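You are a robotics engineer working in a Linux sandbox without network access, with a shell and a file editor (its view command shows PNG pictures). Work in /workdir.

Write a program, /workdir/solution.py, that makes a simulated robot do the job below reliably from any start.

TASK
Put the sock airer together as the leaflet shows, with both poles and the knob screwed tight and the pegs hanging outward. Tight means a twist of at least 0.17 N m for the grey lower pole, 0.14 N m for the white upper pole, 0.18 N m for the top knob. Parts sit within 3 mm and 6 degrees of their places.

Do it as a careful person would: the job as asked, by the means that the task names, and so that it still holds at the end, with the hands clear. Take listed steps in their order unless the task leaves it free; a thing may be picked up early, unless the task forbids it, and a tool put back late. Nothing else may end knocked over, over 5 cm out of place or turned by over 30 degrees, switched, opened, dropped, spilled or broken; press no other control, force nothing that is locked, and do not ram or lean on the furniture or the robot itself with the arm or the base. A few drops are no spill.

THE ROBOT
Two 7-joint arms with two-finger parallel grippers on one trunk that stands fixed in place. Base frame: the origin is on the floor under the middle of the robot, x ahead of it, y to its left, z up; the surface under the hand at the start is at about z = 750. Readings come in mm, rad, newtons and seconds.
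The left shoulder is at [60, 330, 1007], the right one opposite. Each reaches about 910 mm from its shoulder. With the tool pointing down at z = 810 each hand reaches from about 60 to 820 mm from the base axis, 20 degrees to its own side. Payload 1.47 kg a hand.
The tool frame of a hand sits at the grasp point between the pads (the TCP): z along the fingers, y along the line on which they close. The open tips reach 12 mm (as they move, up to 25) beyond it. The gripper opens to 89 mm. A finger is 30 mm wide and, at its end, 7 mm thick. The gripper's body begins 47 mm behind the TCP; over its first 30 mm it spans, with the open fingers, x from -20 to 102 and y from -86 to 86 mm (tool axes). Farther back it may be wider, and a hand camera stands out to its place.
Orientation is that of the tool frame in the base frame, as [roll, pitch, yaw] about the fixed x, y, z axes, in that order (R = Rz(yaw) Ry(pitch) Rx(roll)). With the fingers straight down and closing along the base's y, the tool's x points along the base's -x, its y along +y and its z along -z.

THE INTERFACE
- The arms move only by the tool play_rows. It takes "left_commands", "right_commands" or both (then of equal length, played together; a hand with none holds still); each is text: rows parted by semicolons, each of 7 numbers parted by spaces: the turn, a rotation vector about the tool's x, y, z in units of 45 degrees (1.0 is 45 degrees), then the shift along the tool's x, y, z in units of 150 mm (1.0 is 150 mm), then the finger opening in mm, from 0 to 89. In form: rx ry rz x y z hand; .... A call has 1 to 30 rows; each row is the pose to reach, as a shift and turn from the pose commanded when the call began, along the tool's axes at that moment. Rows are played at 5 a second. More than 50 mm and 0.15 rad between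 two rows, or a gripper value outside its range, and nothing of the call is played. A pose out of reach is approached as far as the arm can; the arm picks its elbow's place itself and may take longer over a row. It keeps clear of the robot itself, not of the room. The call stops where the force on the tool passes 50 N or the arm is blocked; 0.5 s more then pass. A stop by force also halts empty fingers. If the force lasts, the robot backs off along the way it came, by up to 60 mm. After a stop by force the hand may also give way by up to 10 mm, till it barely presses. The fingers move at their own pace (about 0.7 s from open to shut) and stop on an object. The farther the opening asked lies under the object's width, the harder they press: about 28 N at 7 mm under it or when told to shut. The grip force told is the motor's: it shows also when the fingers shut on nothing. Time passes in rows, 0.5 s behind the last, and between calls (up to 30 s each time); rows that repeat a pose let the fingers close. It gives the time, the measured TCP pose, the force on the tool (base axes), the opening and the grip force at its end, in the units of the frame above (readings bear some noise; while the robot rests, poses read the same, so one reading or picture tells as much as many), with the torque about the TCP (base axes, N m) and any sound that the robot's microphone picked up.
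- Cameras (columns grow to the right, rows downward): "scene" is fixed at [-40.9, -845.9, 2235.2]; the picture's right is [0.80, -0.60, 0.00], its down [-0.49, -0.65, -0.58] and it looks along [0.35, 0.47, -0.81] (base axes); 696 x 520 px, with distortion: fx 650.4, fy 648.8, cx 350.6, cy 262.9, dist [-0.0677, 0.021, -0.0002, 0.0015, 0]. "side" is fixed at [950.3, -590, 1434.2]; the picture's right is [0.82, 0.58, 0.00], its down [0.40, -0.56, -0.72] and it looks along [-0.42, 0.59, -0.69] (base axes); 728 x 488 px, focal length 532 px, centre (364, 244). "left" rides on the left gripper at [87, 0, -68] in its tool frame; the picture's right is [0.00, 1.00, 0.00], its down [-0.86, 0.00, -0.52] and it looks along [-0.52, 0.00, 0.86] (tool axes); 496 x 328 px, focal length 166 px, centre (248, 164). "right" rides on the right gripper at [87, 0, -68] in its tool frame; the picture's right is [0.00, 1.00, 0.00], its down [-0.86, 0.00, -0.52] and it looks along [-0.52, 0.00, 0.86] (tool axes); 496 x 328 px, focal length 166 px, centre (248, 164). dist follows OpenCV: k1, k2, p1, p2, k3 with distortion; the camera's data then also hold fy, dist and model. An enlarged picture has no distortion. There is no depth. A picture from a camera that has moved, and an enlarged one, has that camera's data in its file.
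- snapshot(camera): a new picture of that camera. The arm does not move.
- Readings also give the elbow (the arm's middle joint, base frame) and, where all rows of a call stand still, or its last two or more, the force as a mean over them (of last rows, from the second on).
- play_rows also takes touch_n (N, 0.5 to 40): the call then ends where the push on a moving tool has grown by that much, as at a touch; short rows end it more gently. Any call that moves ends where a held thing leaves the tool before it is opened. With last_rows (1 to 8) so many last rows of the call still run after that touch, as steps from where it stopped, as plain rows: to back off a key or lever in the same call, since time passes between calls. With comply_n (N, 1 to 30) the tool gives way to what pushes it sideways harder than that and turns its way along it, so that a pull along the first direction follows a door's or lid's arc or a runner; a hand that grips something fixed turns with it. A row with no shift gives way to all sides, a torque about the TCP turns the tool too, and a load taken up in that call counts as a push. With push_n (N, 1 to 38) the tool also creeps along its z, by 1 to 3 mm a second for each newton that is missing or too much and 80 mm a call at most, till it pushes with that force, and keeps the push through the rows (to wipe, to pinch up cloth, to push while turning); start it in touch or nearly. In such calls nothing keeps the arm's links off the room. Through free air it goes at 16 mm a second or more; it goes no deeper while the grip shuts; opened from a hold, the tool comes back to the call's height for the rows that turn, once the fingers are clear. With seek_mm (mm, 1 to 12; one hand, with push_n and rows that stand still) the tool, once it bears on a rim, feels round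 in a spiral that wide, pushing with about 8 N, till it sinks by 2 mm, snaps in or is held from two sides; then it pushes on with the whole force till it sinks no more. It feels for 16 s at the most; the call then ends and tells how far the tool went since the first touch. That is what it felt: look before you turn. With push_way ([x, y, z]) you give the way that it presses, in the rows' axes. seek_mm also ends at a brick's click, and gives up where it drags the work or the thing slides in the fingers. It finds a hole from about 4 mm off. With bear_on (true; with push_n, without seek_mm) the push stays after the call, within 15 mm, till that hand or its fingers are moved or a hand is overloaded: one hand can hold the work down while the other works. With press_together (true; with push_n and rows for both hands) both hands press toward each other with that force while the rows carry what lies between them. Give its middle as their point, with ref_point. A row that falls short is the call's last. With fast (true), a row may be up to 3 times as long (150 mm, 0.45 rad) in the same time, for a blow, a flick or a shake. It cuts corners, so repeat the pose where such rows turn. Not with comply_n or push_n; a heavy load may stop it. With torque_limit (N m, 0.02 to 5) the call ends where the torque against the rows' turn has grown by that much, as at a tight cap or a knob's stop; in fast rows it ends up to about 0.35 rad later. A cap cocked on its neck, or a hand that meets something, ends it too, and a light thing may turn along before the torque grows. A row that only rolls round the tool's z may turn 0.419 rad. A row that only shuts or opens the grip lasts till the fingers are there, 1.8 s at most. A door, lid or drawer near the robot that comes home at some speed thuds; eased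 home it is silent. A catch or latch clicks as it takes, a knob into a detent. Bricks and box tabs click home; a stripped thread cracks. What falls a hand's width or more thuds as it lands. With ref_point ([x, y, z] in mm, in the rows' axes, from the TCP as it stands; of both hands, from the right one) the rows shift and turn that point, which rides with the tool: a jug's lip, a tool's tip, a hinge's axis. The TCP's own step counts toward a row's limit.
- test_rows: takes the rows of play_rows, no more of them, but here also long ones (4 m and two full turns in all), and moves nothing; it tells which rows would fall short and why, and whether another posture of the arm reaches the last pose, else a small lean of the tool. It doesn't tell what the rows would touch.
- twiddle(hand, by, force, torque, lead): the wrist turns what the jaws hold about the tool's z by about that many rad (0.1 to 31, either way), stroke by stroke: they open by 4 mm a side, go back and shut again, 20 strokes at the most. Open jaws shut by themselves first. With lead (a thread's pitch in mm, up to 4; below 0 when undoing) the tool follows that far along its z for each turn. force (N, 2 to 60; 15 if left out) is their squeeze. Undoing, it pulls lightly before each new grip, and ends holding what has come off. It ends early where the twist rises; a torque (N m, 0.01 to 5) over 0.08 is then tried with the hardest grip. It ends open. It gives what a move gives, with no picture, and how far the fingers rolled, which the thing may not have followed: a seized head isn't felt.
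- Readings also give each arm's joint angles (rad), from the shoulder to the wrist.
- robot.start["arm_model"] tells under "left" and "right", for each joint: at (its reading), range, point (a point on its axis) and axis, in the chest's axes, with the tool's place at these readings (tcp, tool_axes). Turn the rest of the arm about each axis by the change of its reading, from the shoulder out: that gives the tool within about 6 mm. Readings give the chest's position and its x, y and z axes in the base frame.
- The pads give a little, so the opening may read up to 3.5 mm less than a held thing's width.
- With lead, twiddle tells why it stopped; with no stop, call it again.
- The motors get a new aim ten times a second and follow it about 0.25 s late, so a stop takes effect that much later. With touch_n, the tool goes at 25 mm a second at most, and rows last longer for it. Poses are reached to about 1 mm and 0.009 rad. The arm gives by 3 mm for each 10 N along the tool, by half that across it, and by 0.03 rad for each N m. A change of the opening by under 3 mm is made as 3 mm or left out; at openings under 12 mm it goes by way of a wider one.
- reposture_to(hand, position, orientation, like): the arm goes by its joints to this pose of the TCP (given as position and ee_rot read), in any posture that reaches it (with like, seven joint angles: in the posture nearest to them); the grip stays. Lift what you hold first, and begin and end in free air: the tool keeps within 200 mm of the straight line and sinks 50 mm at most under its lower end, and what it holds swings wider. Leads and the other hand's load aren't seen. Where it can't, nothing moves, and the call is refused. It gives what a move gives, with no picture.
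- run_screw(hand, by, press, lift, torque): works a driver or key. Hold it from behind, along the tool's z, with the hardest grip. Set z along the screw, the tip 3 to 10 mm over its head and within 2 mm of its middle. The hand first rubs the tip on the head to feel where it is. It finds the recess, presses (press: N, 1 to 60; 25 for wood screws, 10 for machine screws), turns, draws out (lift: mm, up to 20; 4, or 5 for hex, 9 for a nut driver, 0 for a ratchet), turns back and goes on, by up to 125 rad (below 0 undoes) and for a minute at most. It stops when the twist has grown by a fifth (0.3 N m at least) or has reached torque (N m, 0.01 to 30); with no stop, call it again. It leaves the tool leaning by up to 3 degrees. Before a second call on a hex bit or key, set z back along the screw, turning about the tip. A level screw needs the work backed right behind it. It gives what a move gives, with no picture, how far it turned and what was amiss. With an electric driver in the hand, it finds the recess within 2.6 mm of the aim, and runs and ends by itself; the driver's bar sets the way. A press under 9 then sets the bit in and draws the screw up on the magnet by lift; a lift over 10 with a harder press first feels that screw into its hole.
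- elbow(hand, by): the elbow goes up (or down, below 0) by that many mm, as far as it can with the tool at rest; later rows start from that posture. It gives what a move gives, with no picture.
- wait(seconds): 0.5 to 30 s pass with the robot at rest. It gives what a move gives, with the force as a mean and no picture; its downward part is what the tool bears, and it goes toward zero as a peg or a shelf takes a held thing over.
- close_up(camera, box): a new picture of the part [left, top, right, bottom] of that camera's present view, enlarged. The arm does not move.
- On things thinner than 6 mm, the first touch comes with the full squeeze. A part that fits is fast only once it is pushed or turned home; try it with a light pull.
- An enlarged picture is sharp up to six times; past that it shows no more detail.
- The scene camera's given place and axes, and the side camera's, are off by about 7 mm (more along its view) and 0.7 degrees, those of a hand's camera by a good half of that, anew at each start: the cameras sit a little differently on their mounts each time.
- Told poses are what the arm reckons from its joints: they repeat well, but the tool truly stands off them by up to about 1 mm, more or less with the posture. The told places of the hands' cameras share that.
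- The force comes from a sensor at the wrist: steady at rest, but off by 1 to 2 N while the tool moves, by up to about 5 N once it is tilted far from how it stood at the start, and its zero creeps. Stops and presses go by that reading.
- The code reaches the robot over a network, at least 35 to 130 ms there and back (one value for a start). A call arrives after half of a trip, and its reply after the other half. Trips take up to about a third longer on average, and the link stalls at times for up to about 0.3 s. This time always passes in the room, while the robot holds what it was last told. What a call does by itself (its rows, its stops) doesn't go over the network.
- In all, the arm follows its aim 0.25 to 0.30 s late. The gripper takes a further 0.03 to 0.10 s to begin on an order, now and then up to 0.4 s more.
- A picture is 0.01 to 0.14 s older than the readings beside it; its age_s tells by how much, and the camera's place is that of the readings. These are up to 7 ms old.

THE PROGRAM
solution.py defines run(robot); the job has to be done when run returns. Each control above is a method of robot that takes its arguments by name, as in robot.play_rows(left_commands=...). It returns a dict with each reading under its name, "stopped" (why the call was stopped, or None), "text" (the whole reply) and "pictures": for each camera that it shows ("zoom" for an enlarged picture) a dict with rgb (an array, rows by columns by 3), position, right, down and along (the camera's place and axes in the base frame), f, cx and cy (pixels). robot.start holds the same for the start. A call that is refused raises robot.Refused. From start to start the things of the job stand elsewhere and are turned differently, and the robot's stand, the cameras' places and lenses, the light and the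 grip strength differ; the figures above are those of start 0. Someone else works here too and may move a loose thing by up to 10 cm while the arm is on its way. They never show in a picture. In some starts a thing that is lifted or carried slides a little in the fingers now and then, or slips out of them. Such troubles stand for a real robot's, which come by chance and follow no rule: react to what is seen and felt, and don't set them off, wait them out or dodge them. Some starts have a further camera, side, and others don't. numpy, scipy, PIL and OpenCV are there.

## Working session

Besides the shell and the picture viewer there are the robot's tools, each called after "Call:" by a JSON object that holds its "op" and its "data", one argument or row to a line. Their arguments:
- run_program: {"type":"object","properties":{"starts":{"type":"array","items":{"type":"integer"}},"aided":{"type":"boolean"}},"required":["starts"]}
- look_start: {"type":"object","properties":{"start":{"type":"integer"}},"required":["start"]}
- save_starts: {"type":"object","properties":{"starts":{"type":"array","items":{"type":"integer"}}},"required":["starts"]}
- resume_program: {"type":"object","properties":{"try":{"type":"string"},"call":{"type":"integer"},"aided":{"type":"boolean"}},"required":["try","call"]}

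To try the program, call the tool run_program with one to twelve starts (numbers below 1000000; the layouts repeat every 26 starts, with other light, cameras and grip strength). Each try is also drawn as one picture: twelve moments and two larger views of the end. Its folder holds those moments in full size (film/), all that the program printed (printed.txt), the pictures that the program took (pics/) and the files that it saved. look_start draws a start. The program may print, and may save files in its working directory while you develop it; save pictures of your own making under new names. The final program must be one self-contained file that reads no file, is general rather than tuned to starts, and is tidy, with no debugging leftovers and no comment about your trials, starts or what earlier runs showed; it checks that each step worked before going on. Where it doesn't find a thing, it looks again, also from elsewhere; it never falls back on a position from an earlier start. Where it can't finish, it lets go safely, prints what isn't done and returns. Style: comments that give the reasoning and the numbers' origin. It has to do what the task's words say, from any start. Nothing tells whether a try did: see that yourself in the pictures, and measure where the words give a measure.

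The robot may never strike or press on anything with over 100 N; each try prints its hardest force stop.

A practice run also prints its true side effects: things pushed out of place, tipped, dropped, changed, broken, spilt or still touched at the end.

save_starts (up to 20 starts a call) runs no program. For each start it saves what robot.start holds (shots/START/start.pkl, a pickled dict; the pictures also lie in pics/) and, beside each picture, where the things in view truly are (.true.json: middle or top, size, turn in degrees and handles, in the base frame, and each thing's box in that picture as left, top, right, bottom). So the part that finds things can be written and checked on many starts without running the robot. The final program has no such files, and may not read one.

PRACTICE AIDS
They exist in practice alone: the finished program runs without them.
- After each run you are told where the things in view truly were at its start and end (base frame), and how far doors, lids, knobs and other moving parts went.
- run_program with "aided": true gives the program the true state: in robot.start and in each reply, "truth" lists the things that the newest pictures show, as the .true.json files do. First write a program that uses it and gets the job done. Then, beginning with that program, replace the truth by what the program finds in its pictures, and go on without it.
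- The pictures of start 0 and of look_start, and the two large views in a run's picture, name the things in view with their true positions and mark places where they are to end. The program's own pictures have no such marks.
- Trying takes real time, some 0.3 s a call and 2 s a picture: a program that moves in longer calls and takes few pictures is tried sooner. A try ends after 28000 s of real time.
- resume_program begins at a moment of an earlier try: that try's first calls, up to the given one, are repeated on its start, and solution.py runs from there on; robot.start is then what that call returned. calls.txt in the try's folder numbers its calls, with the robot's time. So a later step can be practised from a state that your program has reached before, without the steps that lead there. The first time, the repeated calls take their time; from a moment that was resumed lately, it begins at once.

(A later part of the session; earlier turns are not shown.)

```bash
cd /workdir && cat src/c_vision.py src/d_robot.py
```

```text
# ----------------------------------------------------------------------------------------
# Measuring: the shapes' edges are fitted to the edges in pictures.
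# ----------------------------------------------------------------------------------------
def tint_of(rgb, tint):
    """How much white-balanced colours are like a part of that tint, and unlike what it lies on."""
    r, g, b = (rgb[..., i] + 4.0 for i in range(3))
    if tint == "orange":        # gloss pales a peg to the saturation of wood, but it stays redder
        return ramp(1 - g / r - np.clip(0.5 - 0.46 * b / r, 0.16, 0.33), -0.02, 0.015) * ramp(r, 20, 30)
    if tint == "teal":
        return ramp(1 - r / g, 0.22, 0.40) * ramp(g / b, 0.75, 0.88) * ramp(g, 14, 24)
    if tint == "blue":
        return ramp(1 - r / b, 0.28, 0.42) * ramp(b / g, 1.15, 1.30) * ramp(b, 20, 32)
    if tint == "warm":
        return ramp(1 - b / r, 0.22, 0.34) * ramp(1 - g / r, 0.1, 0.17) * ramp(r, 20, 30)
    if tint == "wood":
        return ramp(1 - b / r, 0.15, 0.35)
    return 0.8 * (np.log(b) if tint == "white" else -np.log(r))


class View:
    """A picture, with the pose of the hand (station) and of the camera on that hand (mount)."""

    def __init__(self, picture, station, mount, gains=1.0, own=()):
        self.rgb, self.gains = picture["rgb"], np.float32(gains)
        self.f, self.centre = picture["f"], np.array([picture["cx"], picture["cy"]]) - 0.5
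        self.size = np.array(self.rgb.shape[1::-1])
        self.station, self.mount, self.own = station, mount, list(own)
        self.smooth = cv2.GaussianBlur(self.rgb.astype(np.float32), (0, 0), 0.9) * self.gains
        self.tint = functools.cache(lambda tint: tint_of(self.smooth, tint).astype(np.float32))
        self.clear = functools.cache(lambda others: 1 - self.cover([*self.own, *others], 1))

    @property
    def camera(self):
        return self.station.T @ self.mount.T

    @property
    def eye(self):
        return self.camera[:3, 3]

    def project(self, points):
        c = apply(inv(self.camera), points)
        return self.centre + self.f * c[..., :2] / np.maximum(c[..., 2:], 1.0)

    def inside(self, pixels, border=2):
        return ((pixels > border) & (pixels < self.size - 1 - border)).all(-1)

    def ray(self, pixels):
        xy = (np.asarray(pixels, float) - self.centre) / self.f
        return unit(np.concatenate([xy, np.ones_like(xy[..., :1])], -1)) @ self.camera[:3, :3].T

    def on_level(self, pixels, z):
        way = self.ray(pixels)
        return self.eye + way * (z - self.eye[2]) / np.minimum(way[..., 2:], -1e-3)

    def cover(self, bodies, grow=0):
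        """A mask of the pixels that the bodies take up."""
        mask = np.zeros(self.rgb.shape[:2], np.uint8)
        for body in bodies:
            for corners, _, _ in body.shape.blocks:
                points = apply(body.world, corners)
                if apply(inv(self.camera), points)[:, 2].min() > 5:
                    cv2.fillConvexPoly(mask, cv2.convexHull(np.int32(self.project(points) * 4)), 1, shift=2)
        return cv2.dilate(mask, np.ones((2 * grow + 1,) * 2, np.uint8)).astype(np.float32)

    def mask(self, tint, others):
        """Where a part of that tint shows. Off the boards, a warm patch is a peg unless it is wide: the floor."""
        if tint != "orange":
            return self.tint(tint)
        wood = self.cover([body for body in others if body.shape.tint == "wood"], 2 + int(self.f / 200))
        n = int(22 * self.f / max(self.eye[2] - TABLE_Z, 150))
        floor = cv2.dilate(cv2.erode(self.tint("warm") * (1 - wood) * (1 - self.tint(tint)), np.ones((n, n))),
                           np.ones((2 * n, 2 * n)))
        return np.maximum(self.tint(tint), self.tint("warm") * (1 - wood) * (floor < 0.3))

    def hidden(self, points, others=()):
        eye, hidden = self.eye, np.zeros(len(points), bool)
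        for body in [*self.own, *others]:
            hidden |= body.hides(eye, points)
        return hidden

    def behind(self, points, others):
        """As hidden, for very many points: by way of a coarse picture of distances."""
        grid = np.stack(np.meshgrid(*(np.arange(0, n, 4) for n in self.size)), -1)
        eye, ends = self.eye, self.eye + 2000 * self.ray(grid.reshape(-1, 2))
        depth = 2000 * np.min([body.entry(eye, ends) for body in [*self.own, *others]], 0).reshape(grid.shape[:2])
        return norm(points - eye) > sample(depth, self.project(points) / 4) + 3


def sample(image, pixels):
    flat = np.resize(pixels.astype(np.float32), (pixels.size // 512 + 1, 256, 2))
    values = cv2.remap(image, flat, None, cv2.INTER_LINEAR, borderMode=cv2.BORDER_REPLICATE)
    return values.reshape(-1, *image.shape[2:])[:pixels.size // 2].reshape(pixels.shape[:-1] + image.shape[2:])


def lattice(low, high, step):
    return np.stack(np.meshgrid(*(np.arange(a, b + 1e-6, step) for a, b in zip(low, high)), indexing="ij"), -1)


def best_views(views, point, radius):
    """Of each station's views, the sharpest that shows the surroundings of a point."""
    best, around = {}, point + radius * circle(6)
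    for view in sorted(views, key=lambda v: (v.inside(v.project(around)).sum(), v.f)):
        if view.inside(view.project(point)):
            best[view.station] = view
    return list(best.values())


def find_edges(body, view, reach, others):
    """Looks for each visible edge point of body within reach (mm) across its expected place.

    Gives the points, the pixels that a mm's shift of each moves it across its edge, how many
    pixels off the edge was found, a weight (0: none found), and whether it is on the silhouette.
    """
    W, C = body.world, view.camera
    places, tangents, outs, outer, shown = body.shape.outline(apply(inv(W), C[:3, 3]))
    points = apply(W, places)
    pixels = view.project(points)
    shown &= view.inside(pixels, 4)
    shown[shown] = ~view.hidden(points[shown], [o for o in others if o is not body])
    points, pixels, outer = points[shown], pixels[shown], outer[shown]
    if not len(points):
        return None
    along = unit(view.project(points + 0.1 * tangents[shown] @ W[:3, :3].T) - pixels)
    across = along[:, ::-1] * (1, -1)
    across *= np.sign(dot(across, view.project(points + 0.1 * outs[shown] @ W[:3, :3].T) - pixels))[:, None]
    c = apply(inv(C), points)
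    scale = view.f / c[:, 2]
    lever = np.column_stack([across, -dot(across, c[:, :2]) / c[:, 2]]) * scale[:, None] @ C[:3, :3].T

    span = max(2.0, reach * np.median(scale))
    steps = np.arange(-int(span) - 4, int(span) + 5)
    strip = pixels[:, None] + across[:, None] * steps[:, None]
    colours = sum(sample(view.smooth, strip + along[:, None] * k) for k in (-1.5, 0, 1.5)) / 3
    change = norm(colours[:, 3:-1] - colours[:, 1:-3])
    contrast = change / (colours[:, 2:-2].mean(-1) + 25)
    tint = tint_of(colours, body.shape.tint)
    fall = np.clip(tint[:, :-4] - tint[:, 4:], 0, 0.6) * outer[:, None]
    peak = (change[:, 1:-1] >= change[:, :-2]) & (change[:, 1:-1] > change[:, 2:]) & (contrast[:, 1:-1] > 0.03)
    strength = (np.minimum(contrast, 0.2) * (1 + 10 * fall))[:, 1:-1] * peak
    best = np.argmax(strength * np.exp(-np.square(steps[3:-3] / span)), 1)
    rows = np.arange(len(best))
    before, top, after = (change[rows, best + k] for k in range(3))
    off = steps[3:-3][best] + np.clip(0.5 * (before - after) / (before - 2 * top + after - 1e-6), -0.5, 0.5)
    weight = ramp(strength[rows, best], 0.02, 0.12) * np.where(outer, 1.0, 0.4)
    body.shown, body.across = shown, across  #DEV
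    return points, lever, off, weight, outer


def fit(bodies, views, free, reaches=(6, 4, 2.5, 1.5, 1, 0.7), others=()):
    """Adjusts frames by least squares till the bodies' edges lie on those in the views.

    free maps each frame to how far off it may be: (rad, mm), or six values for its own axes.
    Each body's quality becomes the share of its visible edges that were found in their place;
    that share of them all is given back.
    """
    slots = {frame: slice(6 * i, 6 * i + 6) for i, frame in enumerate(free)}
    began = {frame: inv(frame.T) for frame in free}
    prior = np.concatenate([np.repeat(s, 6 // len(s)) for s in free.values()] + [[]]) ** -2.0
    for reach in (*reaches, None):
        drift = np.concatenate([np.r_[turn_of(began[f] @ f.T), (began[f] @ f.T)[:3, 3]] for f in free] + [[]])
        A, b = np.diag(prior), -prior * drift
        for body in bodies:
            hits, seen = 0.0, 0.0
            for view in views:
                found = find_edges(body, view, reach or 0.7, [*bodies, *others])
                if found is None:
                    continue
                points, lever, off, weight, outer = found
                per_mm = norm(lever)
                hits += np.sum(np.where(outer, 1, 0.4) * (weight > 0.05) * (np.abs(off) < 0.8 + 0.3 * per_mm))
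                seen += np.sum(np.where(outer, 1, 0.4))
                if reach is None:
                    continue
                # Neighbouring points share their errors, so each counts as good to 0.4 mm only.
                weight = weight / (1 + np.square(off / (0.3 + 0.3 * reach * per_mm))) ** 2
                weight /= np.square(0.4 * per_mm) + 0.5
                J = np.zeros((len(off), len(b)))
                for frame, W, sign in ((body, body.world, 1), (view.station, view.station.T, -1),
                                       (view.mount, view.camera, -1),
                                       (body.carrier, body.carrier and body.carrier.T, 1)):
                    if frame in slots:
                        R = W[:3, :3]
                        J[:, slots[frame]] += sign * np.hstack([cross(points - W[:3, 3], lever) @ R, lever @ R])
                A += J.T @ (J * weight[:, None])
                b += J.T @ (weight * off)
            body.quality, body.seen = hits / (seen + 5), seen
        if reach is not None and free:
            step = np.linalg.solve(A, b)
            for frame, slot in slots.items():
                frame.T = frame.T @ pose(step[slot][3:]) @ turn(step[slot][:3])
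    return sum(body.quality * body.seen for body in bodies) / (sum(body.seen for body in bodies) + 1e-6)


def sweep(shape, lies, views, low, high, others=(), step=3.0, most=5):
    """Likely poses of a shape: slides it, in each of the lies, over the area from low to high (x, y),
    and ranks the places by how much the tint falls across its silhouette."""
    grid = np.stack(np.meshgrid(*[np.arange(-8, 9) * step] * 2, [0.0]), -1).reshape(-1, 1, 3)
    places, found = [np.arange(a + 8 * step, b + 8 * step, 17 * step) for a, b in zip(low, high)], []
    for x, y in itertools.product(*places):
        near = grid + (x, y, TABLE_Z + 15)
        if shape.tint in ("teal", "blue") and max(sample(v.tint(shape.tint), v.project(near)).max() for v in views) < 0.5:
            continue
        for lie in lies:
            T, total, count = shift(x, y) @ lie, 0.0, 0.0
            for view in views:
                points, _, outs, outer, shown = shape.outline(apply(inv(T), view.eye))
                some = np.flatnonzero(outer & shown)
                some = some[np.linspace(0, len(some) - 1, 36).astype(int)]
                inner, beyond = (view.project(grid + apply(T, points[some] + k * step * outs[some])) for k in (-1, 1))
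                tint, clear = view.tint(shape.tint), view.clear(tuple(others))
                valid = sample(clear, beyond) * sample(clear, inner) * view.inside(beyond)
                total += (ramp(sample(tint, inner) - sample(tint, beyond), 0.02, 0.2) * valid).mean(1)
                count += valid.mean(1)
            score = total / (count + 0.3)
            found.append((score.max(), pose(grid[score.argmax(), 0]) @ T))
    found.sort(key=lambda f: -f[0])
    return found[:most]


def carve(shape, views, middle, span, others, most=10):
    """Likely poses, in any lie, of a brightly tinted shape within span of middle.

    Each point of space scores by how many of the views show the tint there. Random poses are
    bred till the shape's inside covers the best-scoring points.
    """
    random, step = np.random.default_rng(0), shape.radius / 20
    low, high = middle - span - shape.radius, middle + span + shape.radius
    low[2] = max(low[2], TABLE_Z - 2 * step)
    space = lattice(low, high, step)
    points, worth = space.reshape(-1, 3), 0.0
    for view in views:
        pixels = view.project(points)
        tinted = sample(view.mask(shape.tint, others), pixels)
        claimed = sample(view.cover([o for o in others if o.shape.tint == shape.tint]), pixels) > 0.5
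        worth = worth + np.where(claimed | view.behind(points, others) | ~view.inside(pixels), 0.3, 2.5 * tinted - 1.5)
    worth, hopeful = worth / len(views), np.flatnonzero(worth > 0)
    worth[points[:, 2] < TABLE_Z - 1] = -1.5
    for body in others:
        worth[hopeful[body.distance(points[hopeful], 1) < -1]] = -1.5
    seeds = points[worth > 0.5 * worth.max() + 0.2]
    if not len(seeds):
        return []
    worth = np.pad(worth.reshape(space.shape[:3]), 1, constant_values=-1.5)
    inside = random.uniform(shape.low, shape.high, (4000, 3))
    inside = inside[np.abs(shape.distance(inside) + 0.9) < 0.6][:130] - shape.middle

    def score(places, turns):
        cells = ((inside @ turns.transpose(0, 2, 1) + places[:, None] - low) / step + 1.5).astype(int)
        return worth.flat[np.ravel_multi_index(cells.T, worth.shape, mode="clip")].mean(0)

    places = seeds[random.integers(len(seeds), size=12000)] + random.normal(0, step, (12000, 3))
    turns = Rotation.random(len(places), random_state=random).as_matrix()
    scores = score(places, turns)
    for keep, spread in ((300, 1), (200, 0.8), (150, 0.6), (100, 0.45), (80, 0.3), (60, 0.2), (60, 0.12)):
        kept = np.argsort(-scores)[:keep].repeat(24)
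        change = random.normal(0, spread, (len(kept), 6)) * (np.arange(len(kept)) % 24 > 0)[:, None]
        places = places[kept] + change[:, :3] * shape.radius / 12
        turns = turns[kept] @ Rotation.from_rotvec(change[:, 3:] * (0.15, 0.15, 0.4)).as_matrix()
        scores = score(places, turns)
        best = scores.reshape(keep, 24).argmax(1) + 24 * np.arange(keep)
        places, turns, scores = places[best], turns[best], scores[best]
    found = []
    for i in np.argsort(-scores):
        T = pose(places[i], turns[i]) @ pose(-shape.middle)
        if all(far > shape.radius / 6 or turned > 0.45 for far, turned in (apart(T, other) for _, other in found)):
            found.append((scores[i], T))
    return found[:most]


def find_tinted(shape, views, low, high, others, most):
    """The parts of a brightly tinted shape in an area, however they lie.

    Points of space that look tinted from every station mark where to search. Each part that is
    found accounts for its pixels, so that parts that touch are told apart.
    """
    points = lattice((*low, TABLE_Z + 3), (*high, TABLE_Z + 75), shape.radius / 8).reshape(-1, 3)
    stations = list({view.station: 0 for view in views})
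    views = [(stations.index(view.station), view) for view in sorted(views, key=lambda v: v.f)]
    votes, shown = np.zeros((2, len(stations), len(points)), bool)
    for i, view in views:
        pixels = view.project(points)
        inside = view.inside(pixels)
        mask = cv2.dilate(cv2.blur(view.mask(shape.tint, others), (2, 2)), np.ones((3, 3)))
        votes[i, inside], shown[i, inside] = sample(mask, pixels[inside]) > 0.6, True
    some = votes.sum(0) >= 2
    points, votes, shown = points[some], votes[:, some], shown[:, some]
    for i, view in dict(views).items():
        votes &= votes[i] | ~shown[i] | view.hidden(points, others)

    found, known = [], [body for body in others if body.shape.tint == shape.tint]
    for _ in range(most + 4):
        for i, view in views if known else ():
            pixels = view.project(points)
            votes[i] &= ~view.inside(pixels) | (sample(view.cover(known, 2 + int(view.f / 300)), pixels) < 0.5)
        alive = votes.sum(0) >= 2
        if alive.sum() < 10 or len(found) == most:
            break
        cloud, weight = points[alive], votes[:, alive].sum(0) ** 2
        groups = norm(cloud[::len(cloud) // 300 + 1, None] - cloud) < 0.8 * shape.radius
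        group = groups[np.argmax(groups @ weight)]
        middle = weight[group] @ cloud[group] / weight[group].sum()
        near = best_views([view for _, view in views], middle, 0.8 * shape.radius)
        around = [body for body in [*others, *found] if norm(body.middle - middle) < body.shape.radius + 200]
        guesses, known = carve(shape, near, middle, 0.6 * shape.radius, around), []
        guesses = [(score, Body(shape, T)) for score, T in guesses if score > max(0.4, guesses[0][0] - 0.2)]
        for _, body in guesses:
            fit([body], near, {body: (0.3, 4)}, (3, 2, 1.5), around)
        guesses.sort(key=lambda guess: -guess[0] / 2 - guess[1].quality)
        for _, body in guesses[:3]:
            fit([body], near, {body: (0.3, 4)}, (3, 2, 2, 1.5, 1, 1, 0.7), around)
        if guesses:
            known = [max(guesses[:3], key=lambda guess: guess[0] / 2 + guess[1].quality)[1]]
            found += known
        else:
            votes[:, norm(points - middle) < 0.8 * shape.radius] = False
    return found


# ----------------------------------------------------------------------------------------
# The robot: kinematics, and one hand with its camera.
# ----------------------------------------------------------------------------------------
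DOWN = pose(R=np.diag([1.0, -1, -1]))       # fingers down, camera on the side away from the robot
CAMERA_MOUNT = frame_zy((86.6, 0, -67.5), (-0.5178, 0, 0.8555), (-0.8555, 0, -0.5178))
LOOKING_DOWN = frame_zy((0, 0, 0), -Z, -X) @ inv(CAMERA_MOUNT)
PICTURE, FOCAL = np.array([496, 328]), 166.1
# Balls that enclose an arm: column, shoulder, upper arm, elbow, forearm, wrist, flange.
LIMB_RADII = np.array([75, 75, 110, 85, 75, 80, 115, 85, 75, 65, 65, 65, 70, 85, 65, 55, 50])
WIDE_OPEN = 89


class Trouble(Exception):
    """A step went wrong; a new attempt may mend it."""


class Chain:
    """An arm's kinematics, from the model that the robot gives at the start."""

    def __init__(self, start, side):
        model = start["arm_model"][side]
        chest = pose(start["chest position"], np.transpose(start["chest axes"]))
        self.at, self.range = np.array(model["at"]), np.array(model["range"])
        self.points, self.axes = apply(chest, model["point"]), unit(model["axis"] @ chest[:3, :3].T)
        tool = chest @ pose(model["tcp"], np.transpose(model["tool_axes"]))
        self.tool = frame_zy(tool[:3, 3], tool[:3, 2], tool[:3, 1])

    def forward(self, q):
        """The tool's pose, and a point and the direction of each joint's axis."""
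        R, t, points, axes = np.eye(3), np.zeros(3), np.empty((7, 3)), np.empty((7, 3))
        for i, vector in enumerate(self.axes * (q - self.at)[:, None]):
            points[i], axes[i] = R @ self.points[i] + t, R @ self.axes[i]
            R = R @ cv2.Rodrigues(vector)[0]
            t = points[i] - R @ self.points[i]
        return pose(t, R) @ self.tool, points, axes

    def limbs(self, q):
        """The middles of the balls that enclose the arm."""
        T, points, axes = self.forward(q)
        shoulder, upper, elbow, wrist = points[[1, 2, 3, 5]]
        fore = wrist + axes[4] * (axes[4] @ (elbow - wrist))
        return np.vstack([shoulder - np.outer((180, 90), Z), shoulder + np.outer((0, 0.35, 0.6, 0.85), upper - shoulder),
                          elbow, fore + np.outer(np.arange(7) / 6, wrist - fore), apply(T, np.outer((-260, -205, -160), Z))])

    def solve(self, T, q):
        """Damped Newton steps from q. The third joint stays, which keeps the elbow's side."""
        for _ in range(30):
            now, points, axes = self.forward(q)
            spin = cv2.Rodrigues(T[:3, :3] @ now[:3, :3].T)[0][:, 0]
            error = np.concatenate([(T - now)[:3, 3] / 300, spin])
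            if np.abs(error).max() < 3e-4:
                return q
            J = np.vstack([cross(axes, now[:3, 3] - points).T / 300, axes.T]) * (1, 1, 0, 1, 1, 1, 1)
            step = J.T @ np.linalg.solve(J @ J.T + 1e-3 * np.eye(6), error)
            q = q + step * min(1, 0.6 / np.abs(step).max())
        return None

    def easy(self, q):
        """Whether rows can be trusted there: off the stops, with the elbow and wrist not straight."""
        return (q is not None and (q > self.range[:, 0] + 0.15).all() and (q < self.range[:, 1] - 0.15).all()
                and 0.6 < q[3] < 2.85 and 0.3 < abs(q[5]) < 2.7)

    def may_reach(self, T):
        """A quick test: the wrist, 250 mm behind the TCP, is at most 740 mm from the shoulder."""
        return math.dist(T[:3, 3] - 250 * T[:3, 2], self.points[1]) < 740

    def posture(self, T, *then, swivels=(0.0, 0.8, -0.8)):
        """Easy joint angles for T, from which the poses then are reached as well; or None."""
        if not all(map(self.may_reach, (T, *then))):
            return None
        wrist = apply(T, -250 * Z) - self.points[1]
        bearing = np.arctan2(wrist[1], wrist[0]) * self.axes[0, 2]
        for swivel in swivels:
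            q = self.solve(T, np.array([bearing - swivel / 2, 0.1, swivel, 1.7, 0, 1.2, 0]))
            if q is not None:
                q[[4, 6]] = wrap(q[[4, 6]])
                if self.easy(q) and all(self.easy(self.solve(other, q)) for other in then):
                    return q
        return None


class Hand(Frame):
    """T is the tool's pose as measured, aim the one commanded, from which rows are reckoned."""

    def __init__(self, robot, side):
        super().__init__(np.eye(4))
        self.robot, self.side, self.sign = robot, side, 1 if side == "left" else -1
        self.chain, self.mount, self.gains = Chain(robot.start, side), Frame(CAMERA_MOUNT), 1.0
        self.home = shift(350, 440 * self.sign, 1080) @ turn(0.3 * self.sign * Z) @ DOWN
        self.other = self.held = self.grasp = None
        self.read(robot.start)
        self.aim, self.opening = self.T, min(self.width, WIDE_OPEN)

    def read(self, reply):
        position, rot, self.q, self.force, self.torque = (
            np.array(reply[f"{self.side}_{key}"], float)
            for key in ("position", "ee_rot", "joint angles", "force", "wrist_torque"))
        T = pose(position, Rotation.from_euler("xyz", rot).as_matrix())
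        if np.abs(T - self.T).max() > 0.15:
            self.station = None
        self.T, self.width = T, reply[self.side + "_grip_width"]
        self.body, self.limbs = Body(gripper(round(self.width)), T), self.chain.limbs(self.q)

    def call(self, control, **arguments):
        reply = getattr(self.robot, control)(**arguments)
        self.read(reply)
        self.other.read(reply)
        if reply["stopped"] or control == "twiddle" or "push_n" in arguments or "out of reach" in reply["text"]:
            self.aim = self.T
        trace(self, control, arguments, reply)  #DEV
        return reply

    def play(self, poses, opening=None, **options):
        """Plays the poses as rows, and tells why they were stopped, if they were."""
        self.opening = self.opening if opening is None else np.clip(opening, 0, WIDE_OPEN)
        steps = [inv(self.aim) @ T for T in poses]
        rows = [(*turn_of(D) / (45 * DEG), *D[:3, 3] / 150, self.opening) for D in steps]
        options[self.side + "_commands"] = ";".join(" ".join(f"{v:.5f}" for v in row) for row in rows)
        self.aim = poses[-1]
        return self.call("play_rows", **options)["stopped"]

    def line(self, T, step=40.0, **options):
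        """Goes straight to T by rows of at most step mm and 0.14 rad."""
        far, turned = apart(self.aim, T)
        n = int(max(far / step, turned / 0.14)) + 1
        poses = [between(self.aim, T, (i + 1) / n) for i in range(n)]
        for i in range(0, n, 30):
            if stopped := self.play(poses[i:i + 30], **options):
                return stopped
        return None

    def fingers(self, opening):
        return self.play([self.aim], opening)

    def trim(self, T, **options):
        """Goes to T and takes out what the arm falls short."""
        for _ in range(4):
            far, turned = apart(self.T, T)
            if far < 0.3 and turned < 0.005 or self.line(T @ inv(self.T) @ self.aim, **options):
                break

    def swing_to(self, q):
        """Goes straight in the joints, in pieces short enough that the tool's arc is never refused."""
        for joints in np.linspace(self.q, q, int(np.abs(q - self.q)[:6].max() / 0.8) + 2)[1:]:
            T = self.chain.forward(joints)[0]
            try:
                self.aim = T
                stopped = self.call("reposture_to", hand=self.side, position=T[:3, 3].tolist(), like=joints.tolist(),
                                    orientation=Rotation.from_matrix(T[:3, :3]).as_euler("xyz").tolist())["stopped"]
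            except self.robot.Refused:
                note("refused", T[:3, 3], self.q, joints, sys.exc_info()[1])  #DEV
                self.aim = self.T
                stopped = next(filter(None, (self.line(self.chain.forward(part)[0], touch_n=15)
                                             for part in np.linspace(self.q, joints, 5)[1:])), None)
            if stopped:
                return stopped
        return None

    def look(self, point=None, radius=0.0):
        """The camera's whole view, or the part round a point enlarged; None if that is out of view."""
        half = 1.0
        if point is not None:
            c = apply(inv(self.T @ self.mount.T), point)
            pixel = PICTURE / 2 + FOCAL * c[:2] / max(c[2], 1)
            if not (0 < pixel[0] < PICTURE[0] and 0 < pixel[1] < PICTURE[1]):
                return None
            half = max(FOCAL * radius * norm(c) / c[2] ** 2 / PICTURE[1], 1 / 12)      # sharp up to six times
        if half > 0.45:
            picture = self.robot.snapshot(camera=self.side)["pictures"][self.side]
        else:
            pixel = np.clip(pixel, half * PICTURE, (1 - half) * PICTURE)
            box = np.r_[pixel - half * PICTURE, pixel + half * PICTURE].round().astype(int).tolist()
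            picture = self.robot.close_up(camera=self.side, box=box)["pictures"]["zoom"]
        if self.station is None:
            # The tool's and the camera's told poses are both rounded; their mean is the better one.
            axes = Rotation.from_matrix(np.column_stack([picture[k] for k in ("right", "down", "along")]))
            self.station = Frame(between(pose(picture["position"], axes.as_matrix()) @ inv(CAMERA_MOUNT), self.T, 0.5))
        fingers = Body(gripper(round(self.width), whole=False), np.eye(4), self.station)
        view = View(picture, self.station, self.mount, self.gains, [fingers, self.other.body])
        keep(self, picture, view)  #DEV
        return view


def gaze(point, far, bearing, lean, roll=0.0):
    """The tool pose whose camera looks at point from that far and that bearing, lean off the vertical.

    At roll 0 the hand stays on the robot's side of the camera, where its joints are easiest.
    """
    way = -np.array([np.cos(bearing) * np.sin(lean), np.sin(bearing) * np.sin(lean), np.cos(lean)])
    return pose(point - far * way) @ swing(-Z, way) @ turn(roll * Z) @ LOOKING_DOWN
```

```bash
cd /workdir && cat src/e_scene.py src/f_grasps.py src/g_survey.py
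```

```text
# ----------------------------------------------------------------------------------------
# The scene: what stands where, and how the hands get about in it and look at it.
# ----------------------------------------------------------------------------------------
STATION_SLACK = (2e-4, 0.4)     # rad and mm by which a hand stands off its told pose


class Scene:
    def __init__(self, robot):
        self.left, self.right = self.hands = Hand(robot, "left"), Hand(robot, "right")
        self.left.other, self.right.other = self.right, self.left
        self.fixtures, self.loose, self.fitted = [], [], []
        self.last_seen = {}                 # for each shape, where parts of it went missing
        self.airer = Frame(np.eye(4))       # the foot's middle; it turns with the hub

    @property
    def bodies(self):
        return self.fixtures + self.loose + self.fitted

    @property
    def things(self):
        """The bodies, less those that only stand for room to keep out of."""
        return [body for body in self.bodies if body.shape.tint]

    def obstacles(self, hand, but=()):
        """All that a hand may meet or that may block its view, the other hand included."""
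        return [body for body in (*self.bodies, hand.other.body, hand.other.held) if body and body not in but]

    # -- clearance --
    @staticmethod
    def gap(movers, obstacles, far=30.0, enough=-1.0):
        """The least distance of the movers from the table and the obstacles; the search ends under enough."""
        gap = min(far, *(apply(mover.world, mover.shape.corners)[:, 2].min() - TABLE_Z for mover in movers))
        for mover, body in itertools.product(movers, obstacles):
            if gap < enough:
                break
            gap = min(gap, mover.gap(body, max(gap, 1.0)))
        return gap

    def limb_gap(self, hand, q, with_other=True):
        limbs = hand.chain.limbs(q)
        large = [body for body in self.bodies if body.shape.radius > 40] + [hand.other.body] * with_other
        gaps = [limbs[:, 2] - TABLE_Z + 1e3 * (limbs[:, 0] < 200)] + [body.distance(limbs, 200) for body in large]
        if with_other:
            theirs, mine = hand.other.limbs, Body(hand.body.shape, hand.chain.forward(q)[0])
            gaps += [(norm(limbs[:, None] - theirs) - LIMB_RADII).min(1), mine.distance(theirs, 200)]
        return (np.min(gaps, 0) - LIMB_RADII).min()

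    def hand_gap(self, hand, q, far, with_other=True, enough=-1.0):
        """The clearance of an arm, its hand and what that holds at these joint angles."""
        T = hand.chain.forward(q)[0]
        movers = [Body(hand.body.shape, T)] + ([Body(hand.held.shape, T @ hand.held.T)] if hand.held else [])
        gap = self.gap(movers, self.obstacles(hand) if with_other else self.bodies, far, enough)
        return gap if gap < enough else min(gap, self.limb_gap(hand, q, with_other))

    # -- getting about --
    def route(self, hand, T, q, with_other=True):
        """Legs (pose, joints) that lead to T, each straight in the joints, as low as is clear; or None."""
        ends = [(end, self.hand_gap(hand, joints, 25, with_other)) for end, joints in ((hand.T, hand.q), (T, q))]

        @functools.cache
        def stop(end, lift):
            place, joints = ((hand.T, hand.q), (T, q), (hand.home, hand.chain.posture(hand.home)))[end]
            inward = unit((hand.chain.points[1] - place[:3, 3]) * (1, 1, 0))
            for back in (0, 60, 140) if lift else ():
                raised = pose(lift * Z + back * inward) @ place
                for solved in (hand.chain.solve(raised, joints), hand.chain.posture(raised)):
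                    if hand.chain.easy(solved):
                        return raised, solved
            return None if lift else (place, joints)

        @functools.cache
        def clear(a, b):
            if not (stop(*a) and stop(*b)):
                return False
            (A, qa), (B, qb) = stop(*a), stop(*b)
            n = int((apart(A, B)[0] + 150 * np.abs(qb - qa).max()) / 25) + 2
            for share in sorted(np.arange(1, n + 1) / n, key=lambda share: abs(share - 0.5)):
                joints = qa + (qb - qa) * share
                place = hand.chain.forward(joints)[0]
                # Near an end that is itself cramped, the way need only open out.
                need = min(22, *(gap - 4 + 0.1 * apart(place, end)[0] for end, gap in ends))
                if self.hand_gap(hand, joints, 25, with_other, need) < need:
                    return False
            return True

        lifts = sorted(itertools.product((0, 50, 110, 180, 270), repeat=2), key=sum)
        for via, (first, last) in itertools.product(([], [(2, 0)]), lifts):
            stops = list(dict.fromkeys([(0, 0), (0, first), *via, (1, last), (1, 0)]))
            if all(clear(a, b) for a, b in zip(stops, stops[1:])):
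                return [stop(*key) for key in stops[1:]]
        return None

    def travel(self, hand, T, q=None):
        """Takes the hand through free air to T, after sending the other one home if it is in the way."""
        q = hand.chain.posture(T) if q is None else q
        if q is None:
            raise Trouble("a pose is out of reach")
        if np.abs(q - hand.q).max() < 0.02:
            return
        legs = self.hand_gap(hand, q, 25) >= self.hand_gap(hand, q, 25, False) or hand.other.held
        legs = legs and self.route(hand, T, q)
        if not legs and T is not hand.home and apart(hand.other.T, hand.other.home)[0] > 10:
            self.travel(hand.other, hand.other.home)
            legs = self.route(hand, T, q)
        if not legs:
            note("no way", hand.T, hand.q, self.hand_gap(hand, hand.q, 25), self.limb_gap(hand, hand.q), T, q, self.hand_gap(hand, q, 25), self.limb_gap(hand, q))  #DEV
            raise Trouble(f"no clear way for the {hand.side} hand")
        for _, joints in legs:
            if stopped := hand.swing_to(joints):
                raise Trouble(f"the {hand.side} hand was stopped on its way: {stopped}")

    def visit(self, hand, T, q, need):
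        """Travels to T if the hand has need mm of room there and a way to it; tells whether it did."""
        if q is None or self.hand_gap(hand, q, need + 5, False) < need or not self.route(hand, T, q, False):
            return False
        self.travel(hand, T, q)
        return True

    # -- looking --
    def viewpoint(self, hand, point, far, apart_from=(), but=(), leans=(12, 30, 45), spread=50):
        """Takes the camera to the nearest clear view of point that is spread degrees off the eyes given."""
        choices = [hand.T] + [gaze(point, far + more, bearing * DEG, lean * DEG, roll * DEG) for more in (0, 70)
                              for bearing in range(0, 360, 30) for lean in leans for roll in range(0, 360, 60)]

        def cost(T):
            camera = T @ hand.mount.T
            sight = camera[:3, 3] - point
            crowded = sum(max(0, spread - angle(sight, eye - point) / DEG) for eye in apart_from)
            aside = max(0, angle(-sight, camera[:3, 2]) / DEG - 30) + max(0, min(leans) - angle(sight, Z) / DEG)
            distance, turned = apart(hand.T, T)
            across = max(0, 90 - hand.sign * apply(T, -250 * Z)[1])       # the wrist, on the other arm's side
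            return (12 * (crowded + aside) + 2 * max(0, norm(sight) - far) + 3 * across
                    + distance / 2 + 70 * turned + 60 * (distance > 1))

        blockers = [body for body in self.obstacles(hand, but) if body.distance(point[None])[0] > 6 or body is hand.other.body]
        for T in sorted(choices, key=cost):
            eye = apply(T, hand.mount.T[:3, 3])
            if any(body.hides(eye, point[None], 2).any() for body in (*blockers, Body(gripper(round(hand.width), False), T))):
                continue
            if (norm(np.linspace(eye, point, 12)[:, None] - hand.other.limbs) < LIMB_RADII).any():
                continue
            if T is hand.T:
                return True
            q = hand.chain.posture(T, swivels=[0.0])
            if q is not None and self.hand_gap(hand, q, 35, enough=30) >= 30 and self.route(hand, T, q):
                self.travel(hand, T, q)
                return True
        return False

    def look_round(self, hand, point, radius, count, far=230, but=(), **more):
        """Enlarged views of a point from several sides."""
        views = []
        for _ in range(count):
            if self.viewpoint(hand, point, far, [view.eye for view in views], but, **more):
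                views += filter(None, [hand.look(point, radius)])
        return views

    def overview(self, hand, eye, lean):
        """A wide view from about that place, leaning forward by lean degrees; None if there is no getting there."""
        for more in ((0, 0, 0), (30, 0, 0), (0, 0, 40), (-40, 0, 80), (60, 0, 80), (-100, 0, 110)):
            T = gaze(np.add(eye, more), 0, np.pi, lean * DEG)
            if self.visit(hand, T, hand.chain.posture(T), 30):
                return hand.look()
        return None


# ----------------------------------------------------------------------------------------
# The ways to hold each part. A final grasp is one with which the part can be fitted; from
# any other, the part is passed to the other hand.
# ----------------------------------------------------------------------------------------
class Grasp:
    def __init__(self, T, width, cost=0.0, final=False):
        self.T, self.width, self.cost, self.final = T, width, cost, final
        self.pads = apply(T, (tip_of(width) - 6) * Z)

    def spun(self, spin):
        return Grasp(spin @ self.T, self.width, self.cost, self.final)


@functools.cache
def spins_of(shape):
    """The turns about its axis that make no difference to holding or fitting a part."""
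    return [turn(yaw * DEG * Z) for yaw in range(0, 1 if shape in (ARM, PEG) else 360, 20)]


def pinches(point, closing, width, tilts, depth, cost=0.0, final=False, aside=0.0):
    """Grasps from the part's top, tilted about the closing line, with the tips depth beyond point."""
    grasps = []
    for tilt, k in itertools.product(tilts, (1, -1)):
        top = X if closing[2] == 1 else unit(closing * closing[2] - Z)
        approach = apply(turn(closing * tilt * DEG), top)
        tcp = point + approach * (depth - tip_of(width)) + aside * cross(closing, approach)
        grasps.append(Grasp(frame_zy(tcp, approach, k * closing), width, cost, final))
    return grasps


def peg_grasps():
    """A peg lies any way up, so each pair of its faces is tried from all round. The less of
    the faces the pads cover, the more a grasp costs."""
    faces = (((16.95, -4.5, -40), (16.95, 4.5, -14), X, 9.9, 0.0),      # the jaws, across
             ((12, 0, -40), (21.9, 0, -15), Y, 9.9, 0.0),               # the jaws, as they close
             ((-6.5, 0, 0), (6.5, 0, 16), Y, 13, 0.0),                  # the socket
             ((7.7, -6.5, 0), (7.7, 6.5, 16), X, 28.4, 0.0),            # the socket and the handles
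             ((12, -5, -11.7), (21.9, 5, -11.7), Z, 59.2, 1.0))         # end to end
    depths = [(6.5, 0), (3, 0)] + [(d, k * a) for d, a in ((6.5, 7), (3, 7), (1, 8), (2.5, 12)) for k in (1, -1)]
    grasps = []
    for (low, high, closing, width, cost), (depth, aside) in itertools.product(faces, depths):
        face = lattice(low, high, 1.0).reshape(-1, 3)
        for grasp in pinches(np.add(low, high) / 2, closing, width, np.arange(16) * 22.5, depth, cost, aside=aside):
            x, _, z = apply(inv(grasp.T), face).T
            area = np.sum((np.abs(x) < 15) & (z < tip_of(width)))
            if area > 35 and Body(gripper(width, False), grasp.T).distance(PEG.wire).min() > -0.3:
                grasp.cost += 100 / area
                grasp.final = grasp.T[2, 2] < -0.3 and area > 60
                grasps.append(grasp)
    return grasps


@functools.cache
def grasps_of(shape):
    if shape is DISH:       # wider than the hand opens: by the wall, which leans out by 14 degrees
        rim = np.array([59.4, 0, 18]), apply(turn(14 * DEG * Y), X), 3
        return pinches(*rim, [0], 11, 0, True) + pinches(*rim, [20, -20], 6, 1, True)
    if shape is LOWER:
        return (pinches(70 * Z, Y, 24, [0], 28, 0, True) + pinches(52 * Z, Y, 24, [25, 45], 12, 0, True)
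                + pinches(52 * Z, Y, 24, [70, 90], 9, 0.5, True) + pinches(16 * Z, Y, 24, [90, 115], 8, 0.5))
    if shape is UPPER:      # from straight above, its rod ends 3 mm short of the palm
        return (pinches(64 * Z, Y, 22, [0], 11, 0, True) + pinches(46 * Z, Y, 22, [45], 10, 0, True)
                + pinches(46 * Z, Y, 22, [70, 90], 8, 0.5, True) + pinches(16 * Z, Y, 22, [90, 115], 7, 0.5))
    if shape is HUB:
        return (pinches(28 * Z, Y, 80, [0], 18, 0, True) + pinches(20 * Z, Y, 80, [20, 40], 8, 0.5, True)
                + pinches(14 * Z, Y, 80, [135, 180], 0, 1) + pinches(np.array([-28, 0, 14]), Z, 28, [0], 6, 2))
    if shape is DISC:       # by the boss, or across the plate
        return (pinches(16 * Z, Y, 28, [0], 10, 0, True) + pinches(11 * Z, Y, 28, [20, 40], 2.5, 1, True, -9)
                + pinches(2 * Z, Y, 68, [180], 6, 1))
    if shape is KNOB:
        return (pinches(20 * Z, Y, 30.4, [0], 15, 0, True) + pinches(12 * Z, Y, 30.4, [20, 40], 5, 0.5, True, -8)
                + pinches(5 * Z, Y, 30.4, [90], 10, 1, False, 12) + pinches(0 * Z, Y, 30.4, [180], 8, 1)
                + pinches(20 * Z, Y, 30.4, [0], 8, 1, True))
    if shape is ARM:        # across the bar, between the rack's two rails; if it has fallen, by the bar's ends
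        return [*(grasp for x, tilts, depth, cost in ((42, [0], 8, 0), (42, [20, -20, 35, -35], 8, 0.3), (50, [0, 25, -25], 8, 1))
                  for grasp in pinches(np.array([x, 0, 5]), Y, 8, tilts, depth, cost, True)),
                *(grasp for x in (21, 77) for grasp in pinches(np.array([x, 0, 4.9]), Z, 9.8, [90, -90], 2, 2))]
    return peg_grasps()


# ----------------------------------------------------------------------------------------
# Finding things.
# ----------------------------------------------------------------------------------------
FLAT = (1e-4, 1e-4, 0.1, 10, 10, 0.1)       # how a thing that stands on the table is free to move
FINE = (6, 4, 3, 2, 1.5, 1, 0.7)            # mm within which edges are looked for, round by round
# Shares of a shape's edges that are found: about 0.9 where it is, under 0.5 where it is not.
SURE, LIKELY, DOUBTFUL = 0.88, 0.7, 0.55


def white_balance(rgb):
    """Gains that turn the table grey: it makes up most of the pixels that are nearly so."""
    pixels = rgb[40:200, 100:400].reshape(-1, 3).astype(float) + 1
    pixels = pixels[(pixels.min(1) > 0.72 * pixels.max(1)) & (pixels.mean(1) > min(60, np.median(pixels)))]
    return 1 / np.median(pixels / pixels.mean(1)[:, None], 0) if len(pixels) else 1.0


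def find_flat(shape, views, low, high, yaws=(0,), step=6.0, others=()):
    """The likeliest place of a thing that stands on the table."""
    lies = [shift(z=TABLE_Z) @ turn(yaw * DEG * Z) for yaw in yaws]
    guesses = [Body(shape, T) for _, T in sweep(shape, lies, views, low, high, others, step, most=3)]
    for body in guesses:
        fit([body], views, {body: FLAT}, (12, 9, 6, 4, 3, 2), others)
    return max(guesses, key=lambda body: body.quality)


def lies_of(shape, fallen):
    """How a part may rest, at a height halfway between the table's and a board's."""
    turns = [np.eye(4), turn(np.pi * X)][:1 + fallen] * (shape is not ARM)
    if fallen and shape not in (DISH, DISC):
        turns += [turn(yaw * DEG * Z) @ turn(k * np.pi / 2 * X)
                  for yaw in range(0, 360, 12) for k in (1, -1)[:1 + (shape is ARM)]]
    return [shift(z=TABLE_Z + BOARD_THICK / 2 - Body(shape, T).lowest) @ T for T in (T @ pose(-shape.middle) for T in turns)]


def shakes_of(shape):
    """Changes of pose from which a fit is begun anew, in case it has settled on the wrong edges."""
    spins = [turn(yaw * DEG * Z) for yaw in range(0, 60 if shape is HUB else 1, 10)]
    return spins + [T for way in (Z, -Z, X, -X, Y, -Y) for T in (about(shape.middle, turn(8 / shape.radius * way)), pose(5 * way))]


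class Survey(Scene):
    def measure(self, body, views, starts=None):
        """Fits one body, from as many of the starts as it takes, and gives the fit's quality."""
        others = [other for other in self.things
                  if other is not body and norm(other.middle - body.middle) < other.shape.radius + 200]
        results = []
        for body.T in starts or [body.T @ shake for shake in shakes_of(body.shape)]:
            results.append((fit([body], views, {body: (0.15, 5)}, FINE, others), body.T))
            if body.quality > SURE + 0.06 * (body.shape is HUB):        # its outline fits at any turn
                break
        body.quality, body.T = max(results, key=lambda result: result[0])
        return body.quality

    def lay_down(self, body):
        """Takes a part into the list of loose ones, its height evened to what it lies on."""
        for level in (TABLE_Z, TABLE_Z + BOARD_THICK):
            if abs(body.lowest - level) < 2.5 and not (body.shape is ARM and body.T[2, 2] > 0.9):
                body.T = shift(z=level - body.lowest) @ body.T
        self.loose.append(body)
        note("found", body)  #DEV

    def overviews(self, hand, aside=0.0):
        """Views over one hand's half of the table from three places, each with enlarged tiles."""
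        views, y = [], (self.board.T[1, 3] + self.rack.T[1, 3]) / 2 - 30
        for x, out, z, lean in ((470, 130, 1100, 14), (620, 280, 1080, 0), (450, 400, 1100, 14)):
            wide = self.overview(hand, (x - abs(aside) / 2, y + hand.sign * (out + aside), z), lean)
            if wide:
                tiles = [hand.look((x, y + hand.sign * (270 + aside), TABLE_Z), 135) for x in (470, 700)]
                views += filter(None, [wide, *tiles])
        return views

    def find_fixtures(self):
        views, self.fixtures = [], [Body(UNSURVEYED, shift(z=TABLE_Z))]
        for hand in self.hands:
            hand.line(shift(z=max(0, 1090 - hand.T[2, 3])) @ hand.T)
            self.travel(hand, hand.home)
        for hand in self.hands:
            hand.gains = white_balance(self.overview(hand, (480, 140 * hand.sign, 1120), 22).rgb)
            views.append(hand.look())
        foot = find_flat(FOOT, views, (400, -300), (850, 300), step=5)
        y = foot.T[1, 3]
        leaflet = find_flat(LEAFLET, views, (650, y - 250), (1000, y + 250), range(-32, 33, 4))
        self.board = find_flat(BOARD, views[:1], (420, y + 150), (750, y + 450), range(-12, 13, 3))
        self.rack = find_flat(RACK, views[1:], (420, y - 350), (750, y - 80), range(-12, 13, 3))
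        self.fixtures = [leaflet, self.board, self.rack, Body(TROLLEY, pose(self.board.T[:3, 3])),
                         Body(LAUNDRY, pose(self.rack.T[:3, 3])), *self.fixtures]
        self.airer.T = pose(foot.T[:3, 3])
        self.fitted = [Body(FOOT, np.eye(4), self.airer)]
        note(foot, *self.fixtures)  #DEV
        return views

    def calibrate(self):
        """Finds how the cameras sit on the hands, from views of the foot and of the fingertips."""
        foot, views, tips = self.fitted[0], [], []
        for hand in self.hands:
            for roll, bearing, lean in ((0, 180, 42), (-100, 130, 35), (-50, 180, 8), (30, 110, 42), (110, 190, 25)):
                for less in (1, 0.7, 0.4):
                    slant = (35 + less * (lean - 35)) * DEG     # 260 mm up, the fingers clear the poles
                    T = gaze(foot.middle, 260 / np.cos(slant), np.pi + hand.sign * less * (bearing - 180) * DEG,
                             slant, hand.sign * roll * less * DEG)
                    if self.visit(hand, T, hand.chain.posture(T, swivels=[0.0]), 12):
                        views += [hand.look(foot.middle, 85), hand.look(foot.middle, 20)]
                        break
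            self.overview(hand, foot.middle + (-170, 0, 290), 0)
            for opening, sides in ((30, [0]), (WIDE_OPEN, [-47, 47])):
                hand.fingers(opening)
                seen = [hand.look(apply(hand.T, (0, y, tip_of(opening) - 14)), 26) for y in sides]
                for view in seen:
                    view.own, view.station = [], Frame(shift(1e4 * (1 + len(tips))))
                    tips.append(Body(fingertips(hand.width), view.station.T))
                views += seen
        free = {hand.mount: (0.005, 2.5) for hand in self.hands} | {self.airer: (1e-4, 1e-4, 1e-4, 10, 10, 0.3)}
        free |= {view.station: STATION_SLACK for view in views if view.own}
        fit([foot, *tips], views, free, (10, 8, 6, 4, 3, 2, 1.5, 1, 1, 0.7))
        note("calibrated", len(views), foot, [round(float(b.quality), 2) for b in tips], *[inv(CAMERA_MOUNT) @ h.mount.T for h in self.hands])  #DEV

    def missing(self, shape):
        parts = self.loose + self.fitted + [hand.held for hand in self.hands if hand.held]
        return (6 if shape in (ARM, PEG) else 1) - sum(body.shape is shape for body in parts)

    def find(self, shape, views, low, high, fallen=False):
        """Adds the parts of a shape that the views show between low and high (x, y) to the loose ones."""
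        low = np.maximum(low, self.rack.T[:2, 3] - (205, 300))      # the table's front and right edges
        if shape is PEG:
            guesses = find_tinted(PEG, views, low, high, self.things, self.missing(PEG) + 1)
        elif shape is ARM and not fallen:
            guesses = [Body(ARM, self.rack.T @ shift(x, 50.5, 28) @ turn(-90 * DEG * Z)) for x in range(-125, 126, 50)]
        else:
            wide = list({view.station: view for view in sorted(views, key=lambda v: -v.f)}.values())
            guesses = [Body(shape, T) for _, T in sweep(shape, lies_of(shape, fallen), wide, low, high,
                                                        self.loose + self.fitted, most=10 if fallen else 4)]
        for body in guesses:
            near = best_views(views, body.middle, shape.radius)
            if self.measure(body, near, [body.T]) > 0.4 or shape is ARM:
                self.measure(body, near)
        for body in sorted(guesses, key=lambda body: -body.quality):
            alone = all(other.distance(body.middle[None])[0] > 1 and body.gap(other, 1) > -3.5
                        for other in self.loose + self.fitted)
            if body.quality > DOUBTFUL and body.lowest > TABLE_Z - 4 and alone and self.missing(shape):
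                self.lay_down(body)

    def take_stock(self, hand, shapes, aside=0.0, fallen=False):
        """Looks for parts all over one hand's half of the table."""
        views, fixture = self.overviews(hand, aside), self.board if hand is self.left else self.rack
        fit([fixture], [view for view in views if view.f < 1.2 * FOCAL], {fixture: FLAT}, (9, 6, 4, 3, 2, 1))
        for shape in shapes:
            self.find(shape, views, fixture.middle[:2] - (230, 310), fixture.middle[:2] + (340, 310), fallen)

    def look_for(self, shape, spot, span):
        """Looks for a part within span of a spot, from three sides."""
        spot = np.array([*spot[:2], TABLE_Z + 15])
        hand = self.left if spot[1] > self.airer.T[1, 3] else self.right
        views = self.look_round(hand, spot, span + shape.radius, 3, 190 + span, spread=40)
        for fallen in (False, True)[:1 + (shape is not PEG)]:
            if len(views) > 1 and self.missing(shape):
                self.find(shape, views, spot[:2] - span, spot[:2] + span, fallen)

    def search(self, shape):
        """Looks for a part: round the place where one was last seen, then all over, then from elsewhere."""
        def searches():
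            for spot in reversed(self.last_seen.pop(shape, [])):
                yield self.look_for(shape, spot, 125)
            for aside, hand in itertools.product((0, -90, 70), self.hands[::-1 if shape in (ARM, PEG) else 1]):
                yield self.take_stock(hand, [shape], aside, fallen=aside != 0)

        if not any(body.shape is shape for _ in searches() for body in self.loose):
            raise Trouble(f"the {shape.name} is nowhere to be seen")

    def lose(self, body):
        """Strikes a part from the scene, as it is not where it was thought to be."""
        note("LOST", body)  #DEV
        self.last_seen.setdefault(body.shape, []).append(body.middle)
        self.loose, self.fitted = ([other for other in bodies if other is not body] for bodies in (self.loose, self.fitted))
        for hand in self.hands:
            hand.held = None if hand.held is body else hand.held

    def refit_airer(self, views, blockers=()):
        """Follows the airer, which may have slid a little, and its hub, which turns freely at first."""
        held = [*blockers, *(hand.held for hand in self.hands if hand.held)]
        wheel = [body for body in self.fitted if body.shape in (HUB, ARM)]
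        start, results = shift(z=TABLE_Z - self.airer.T[2, 3]) @ self.airer.T, []
        for yaw in sorted(range(-30, 31, 5), key=abs) if wheel else ():
            self.airer.T = start @ turn(yaw * DEG * Z)
            results.append((fit(wheel, views, {self.airer: FLAT}, (6, 4, 2, 1), held + self.fitted), self.airer.T))
            if results[-1][0] > (0.82 if wheel[1:] else 0.94):
                break
        self.airer.T = max(results, key=lambda result: result[0], default=(0, start))[1]
        quality = fit(self.fitted, views, {self.airer: FLAT}, (2, 1) if wheel else FINE, held)
        if quality < 0.4:       # low, as many of its edges are white on white
            self.airer.T = start
        note("airer", quality, self.airer.T, len(results), [round(float(b.quality), 2) for b in self.fitted])  #DEV
        return quality >= 0.4

    def find_airer(self):
        """Finds the airer anew by its foot, within 130 mm of where it was."""
        middle = self.airer.T[:3, 3]
        for hand in self.hands[::1 if middle[1] > 0 else -1]:
            views = self.look_round(hand.other if hand.held else hand, middle, 170, 3, 340, self.fitted, spread=35)
            foot = find_flat(FOOT, views, middle[:2] - 130, middle[:2] + 130, step=4)
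            self.airer.T = shift(*foot.T[:2, 3] - self.airer.T[:2, 3]) @ self.airer.T
            if self.refit_airer(views):
                return
        self.airer.T = pose(middle, self.airer.T[:3, :3])
        raise Trouble("the airer is not to be seen")
```

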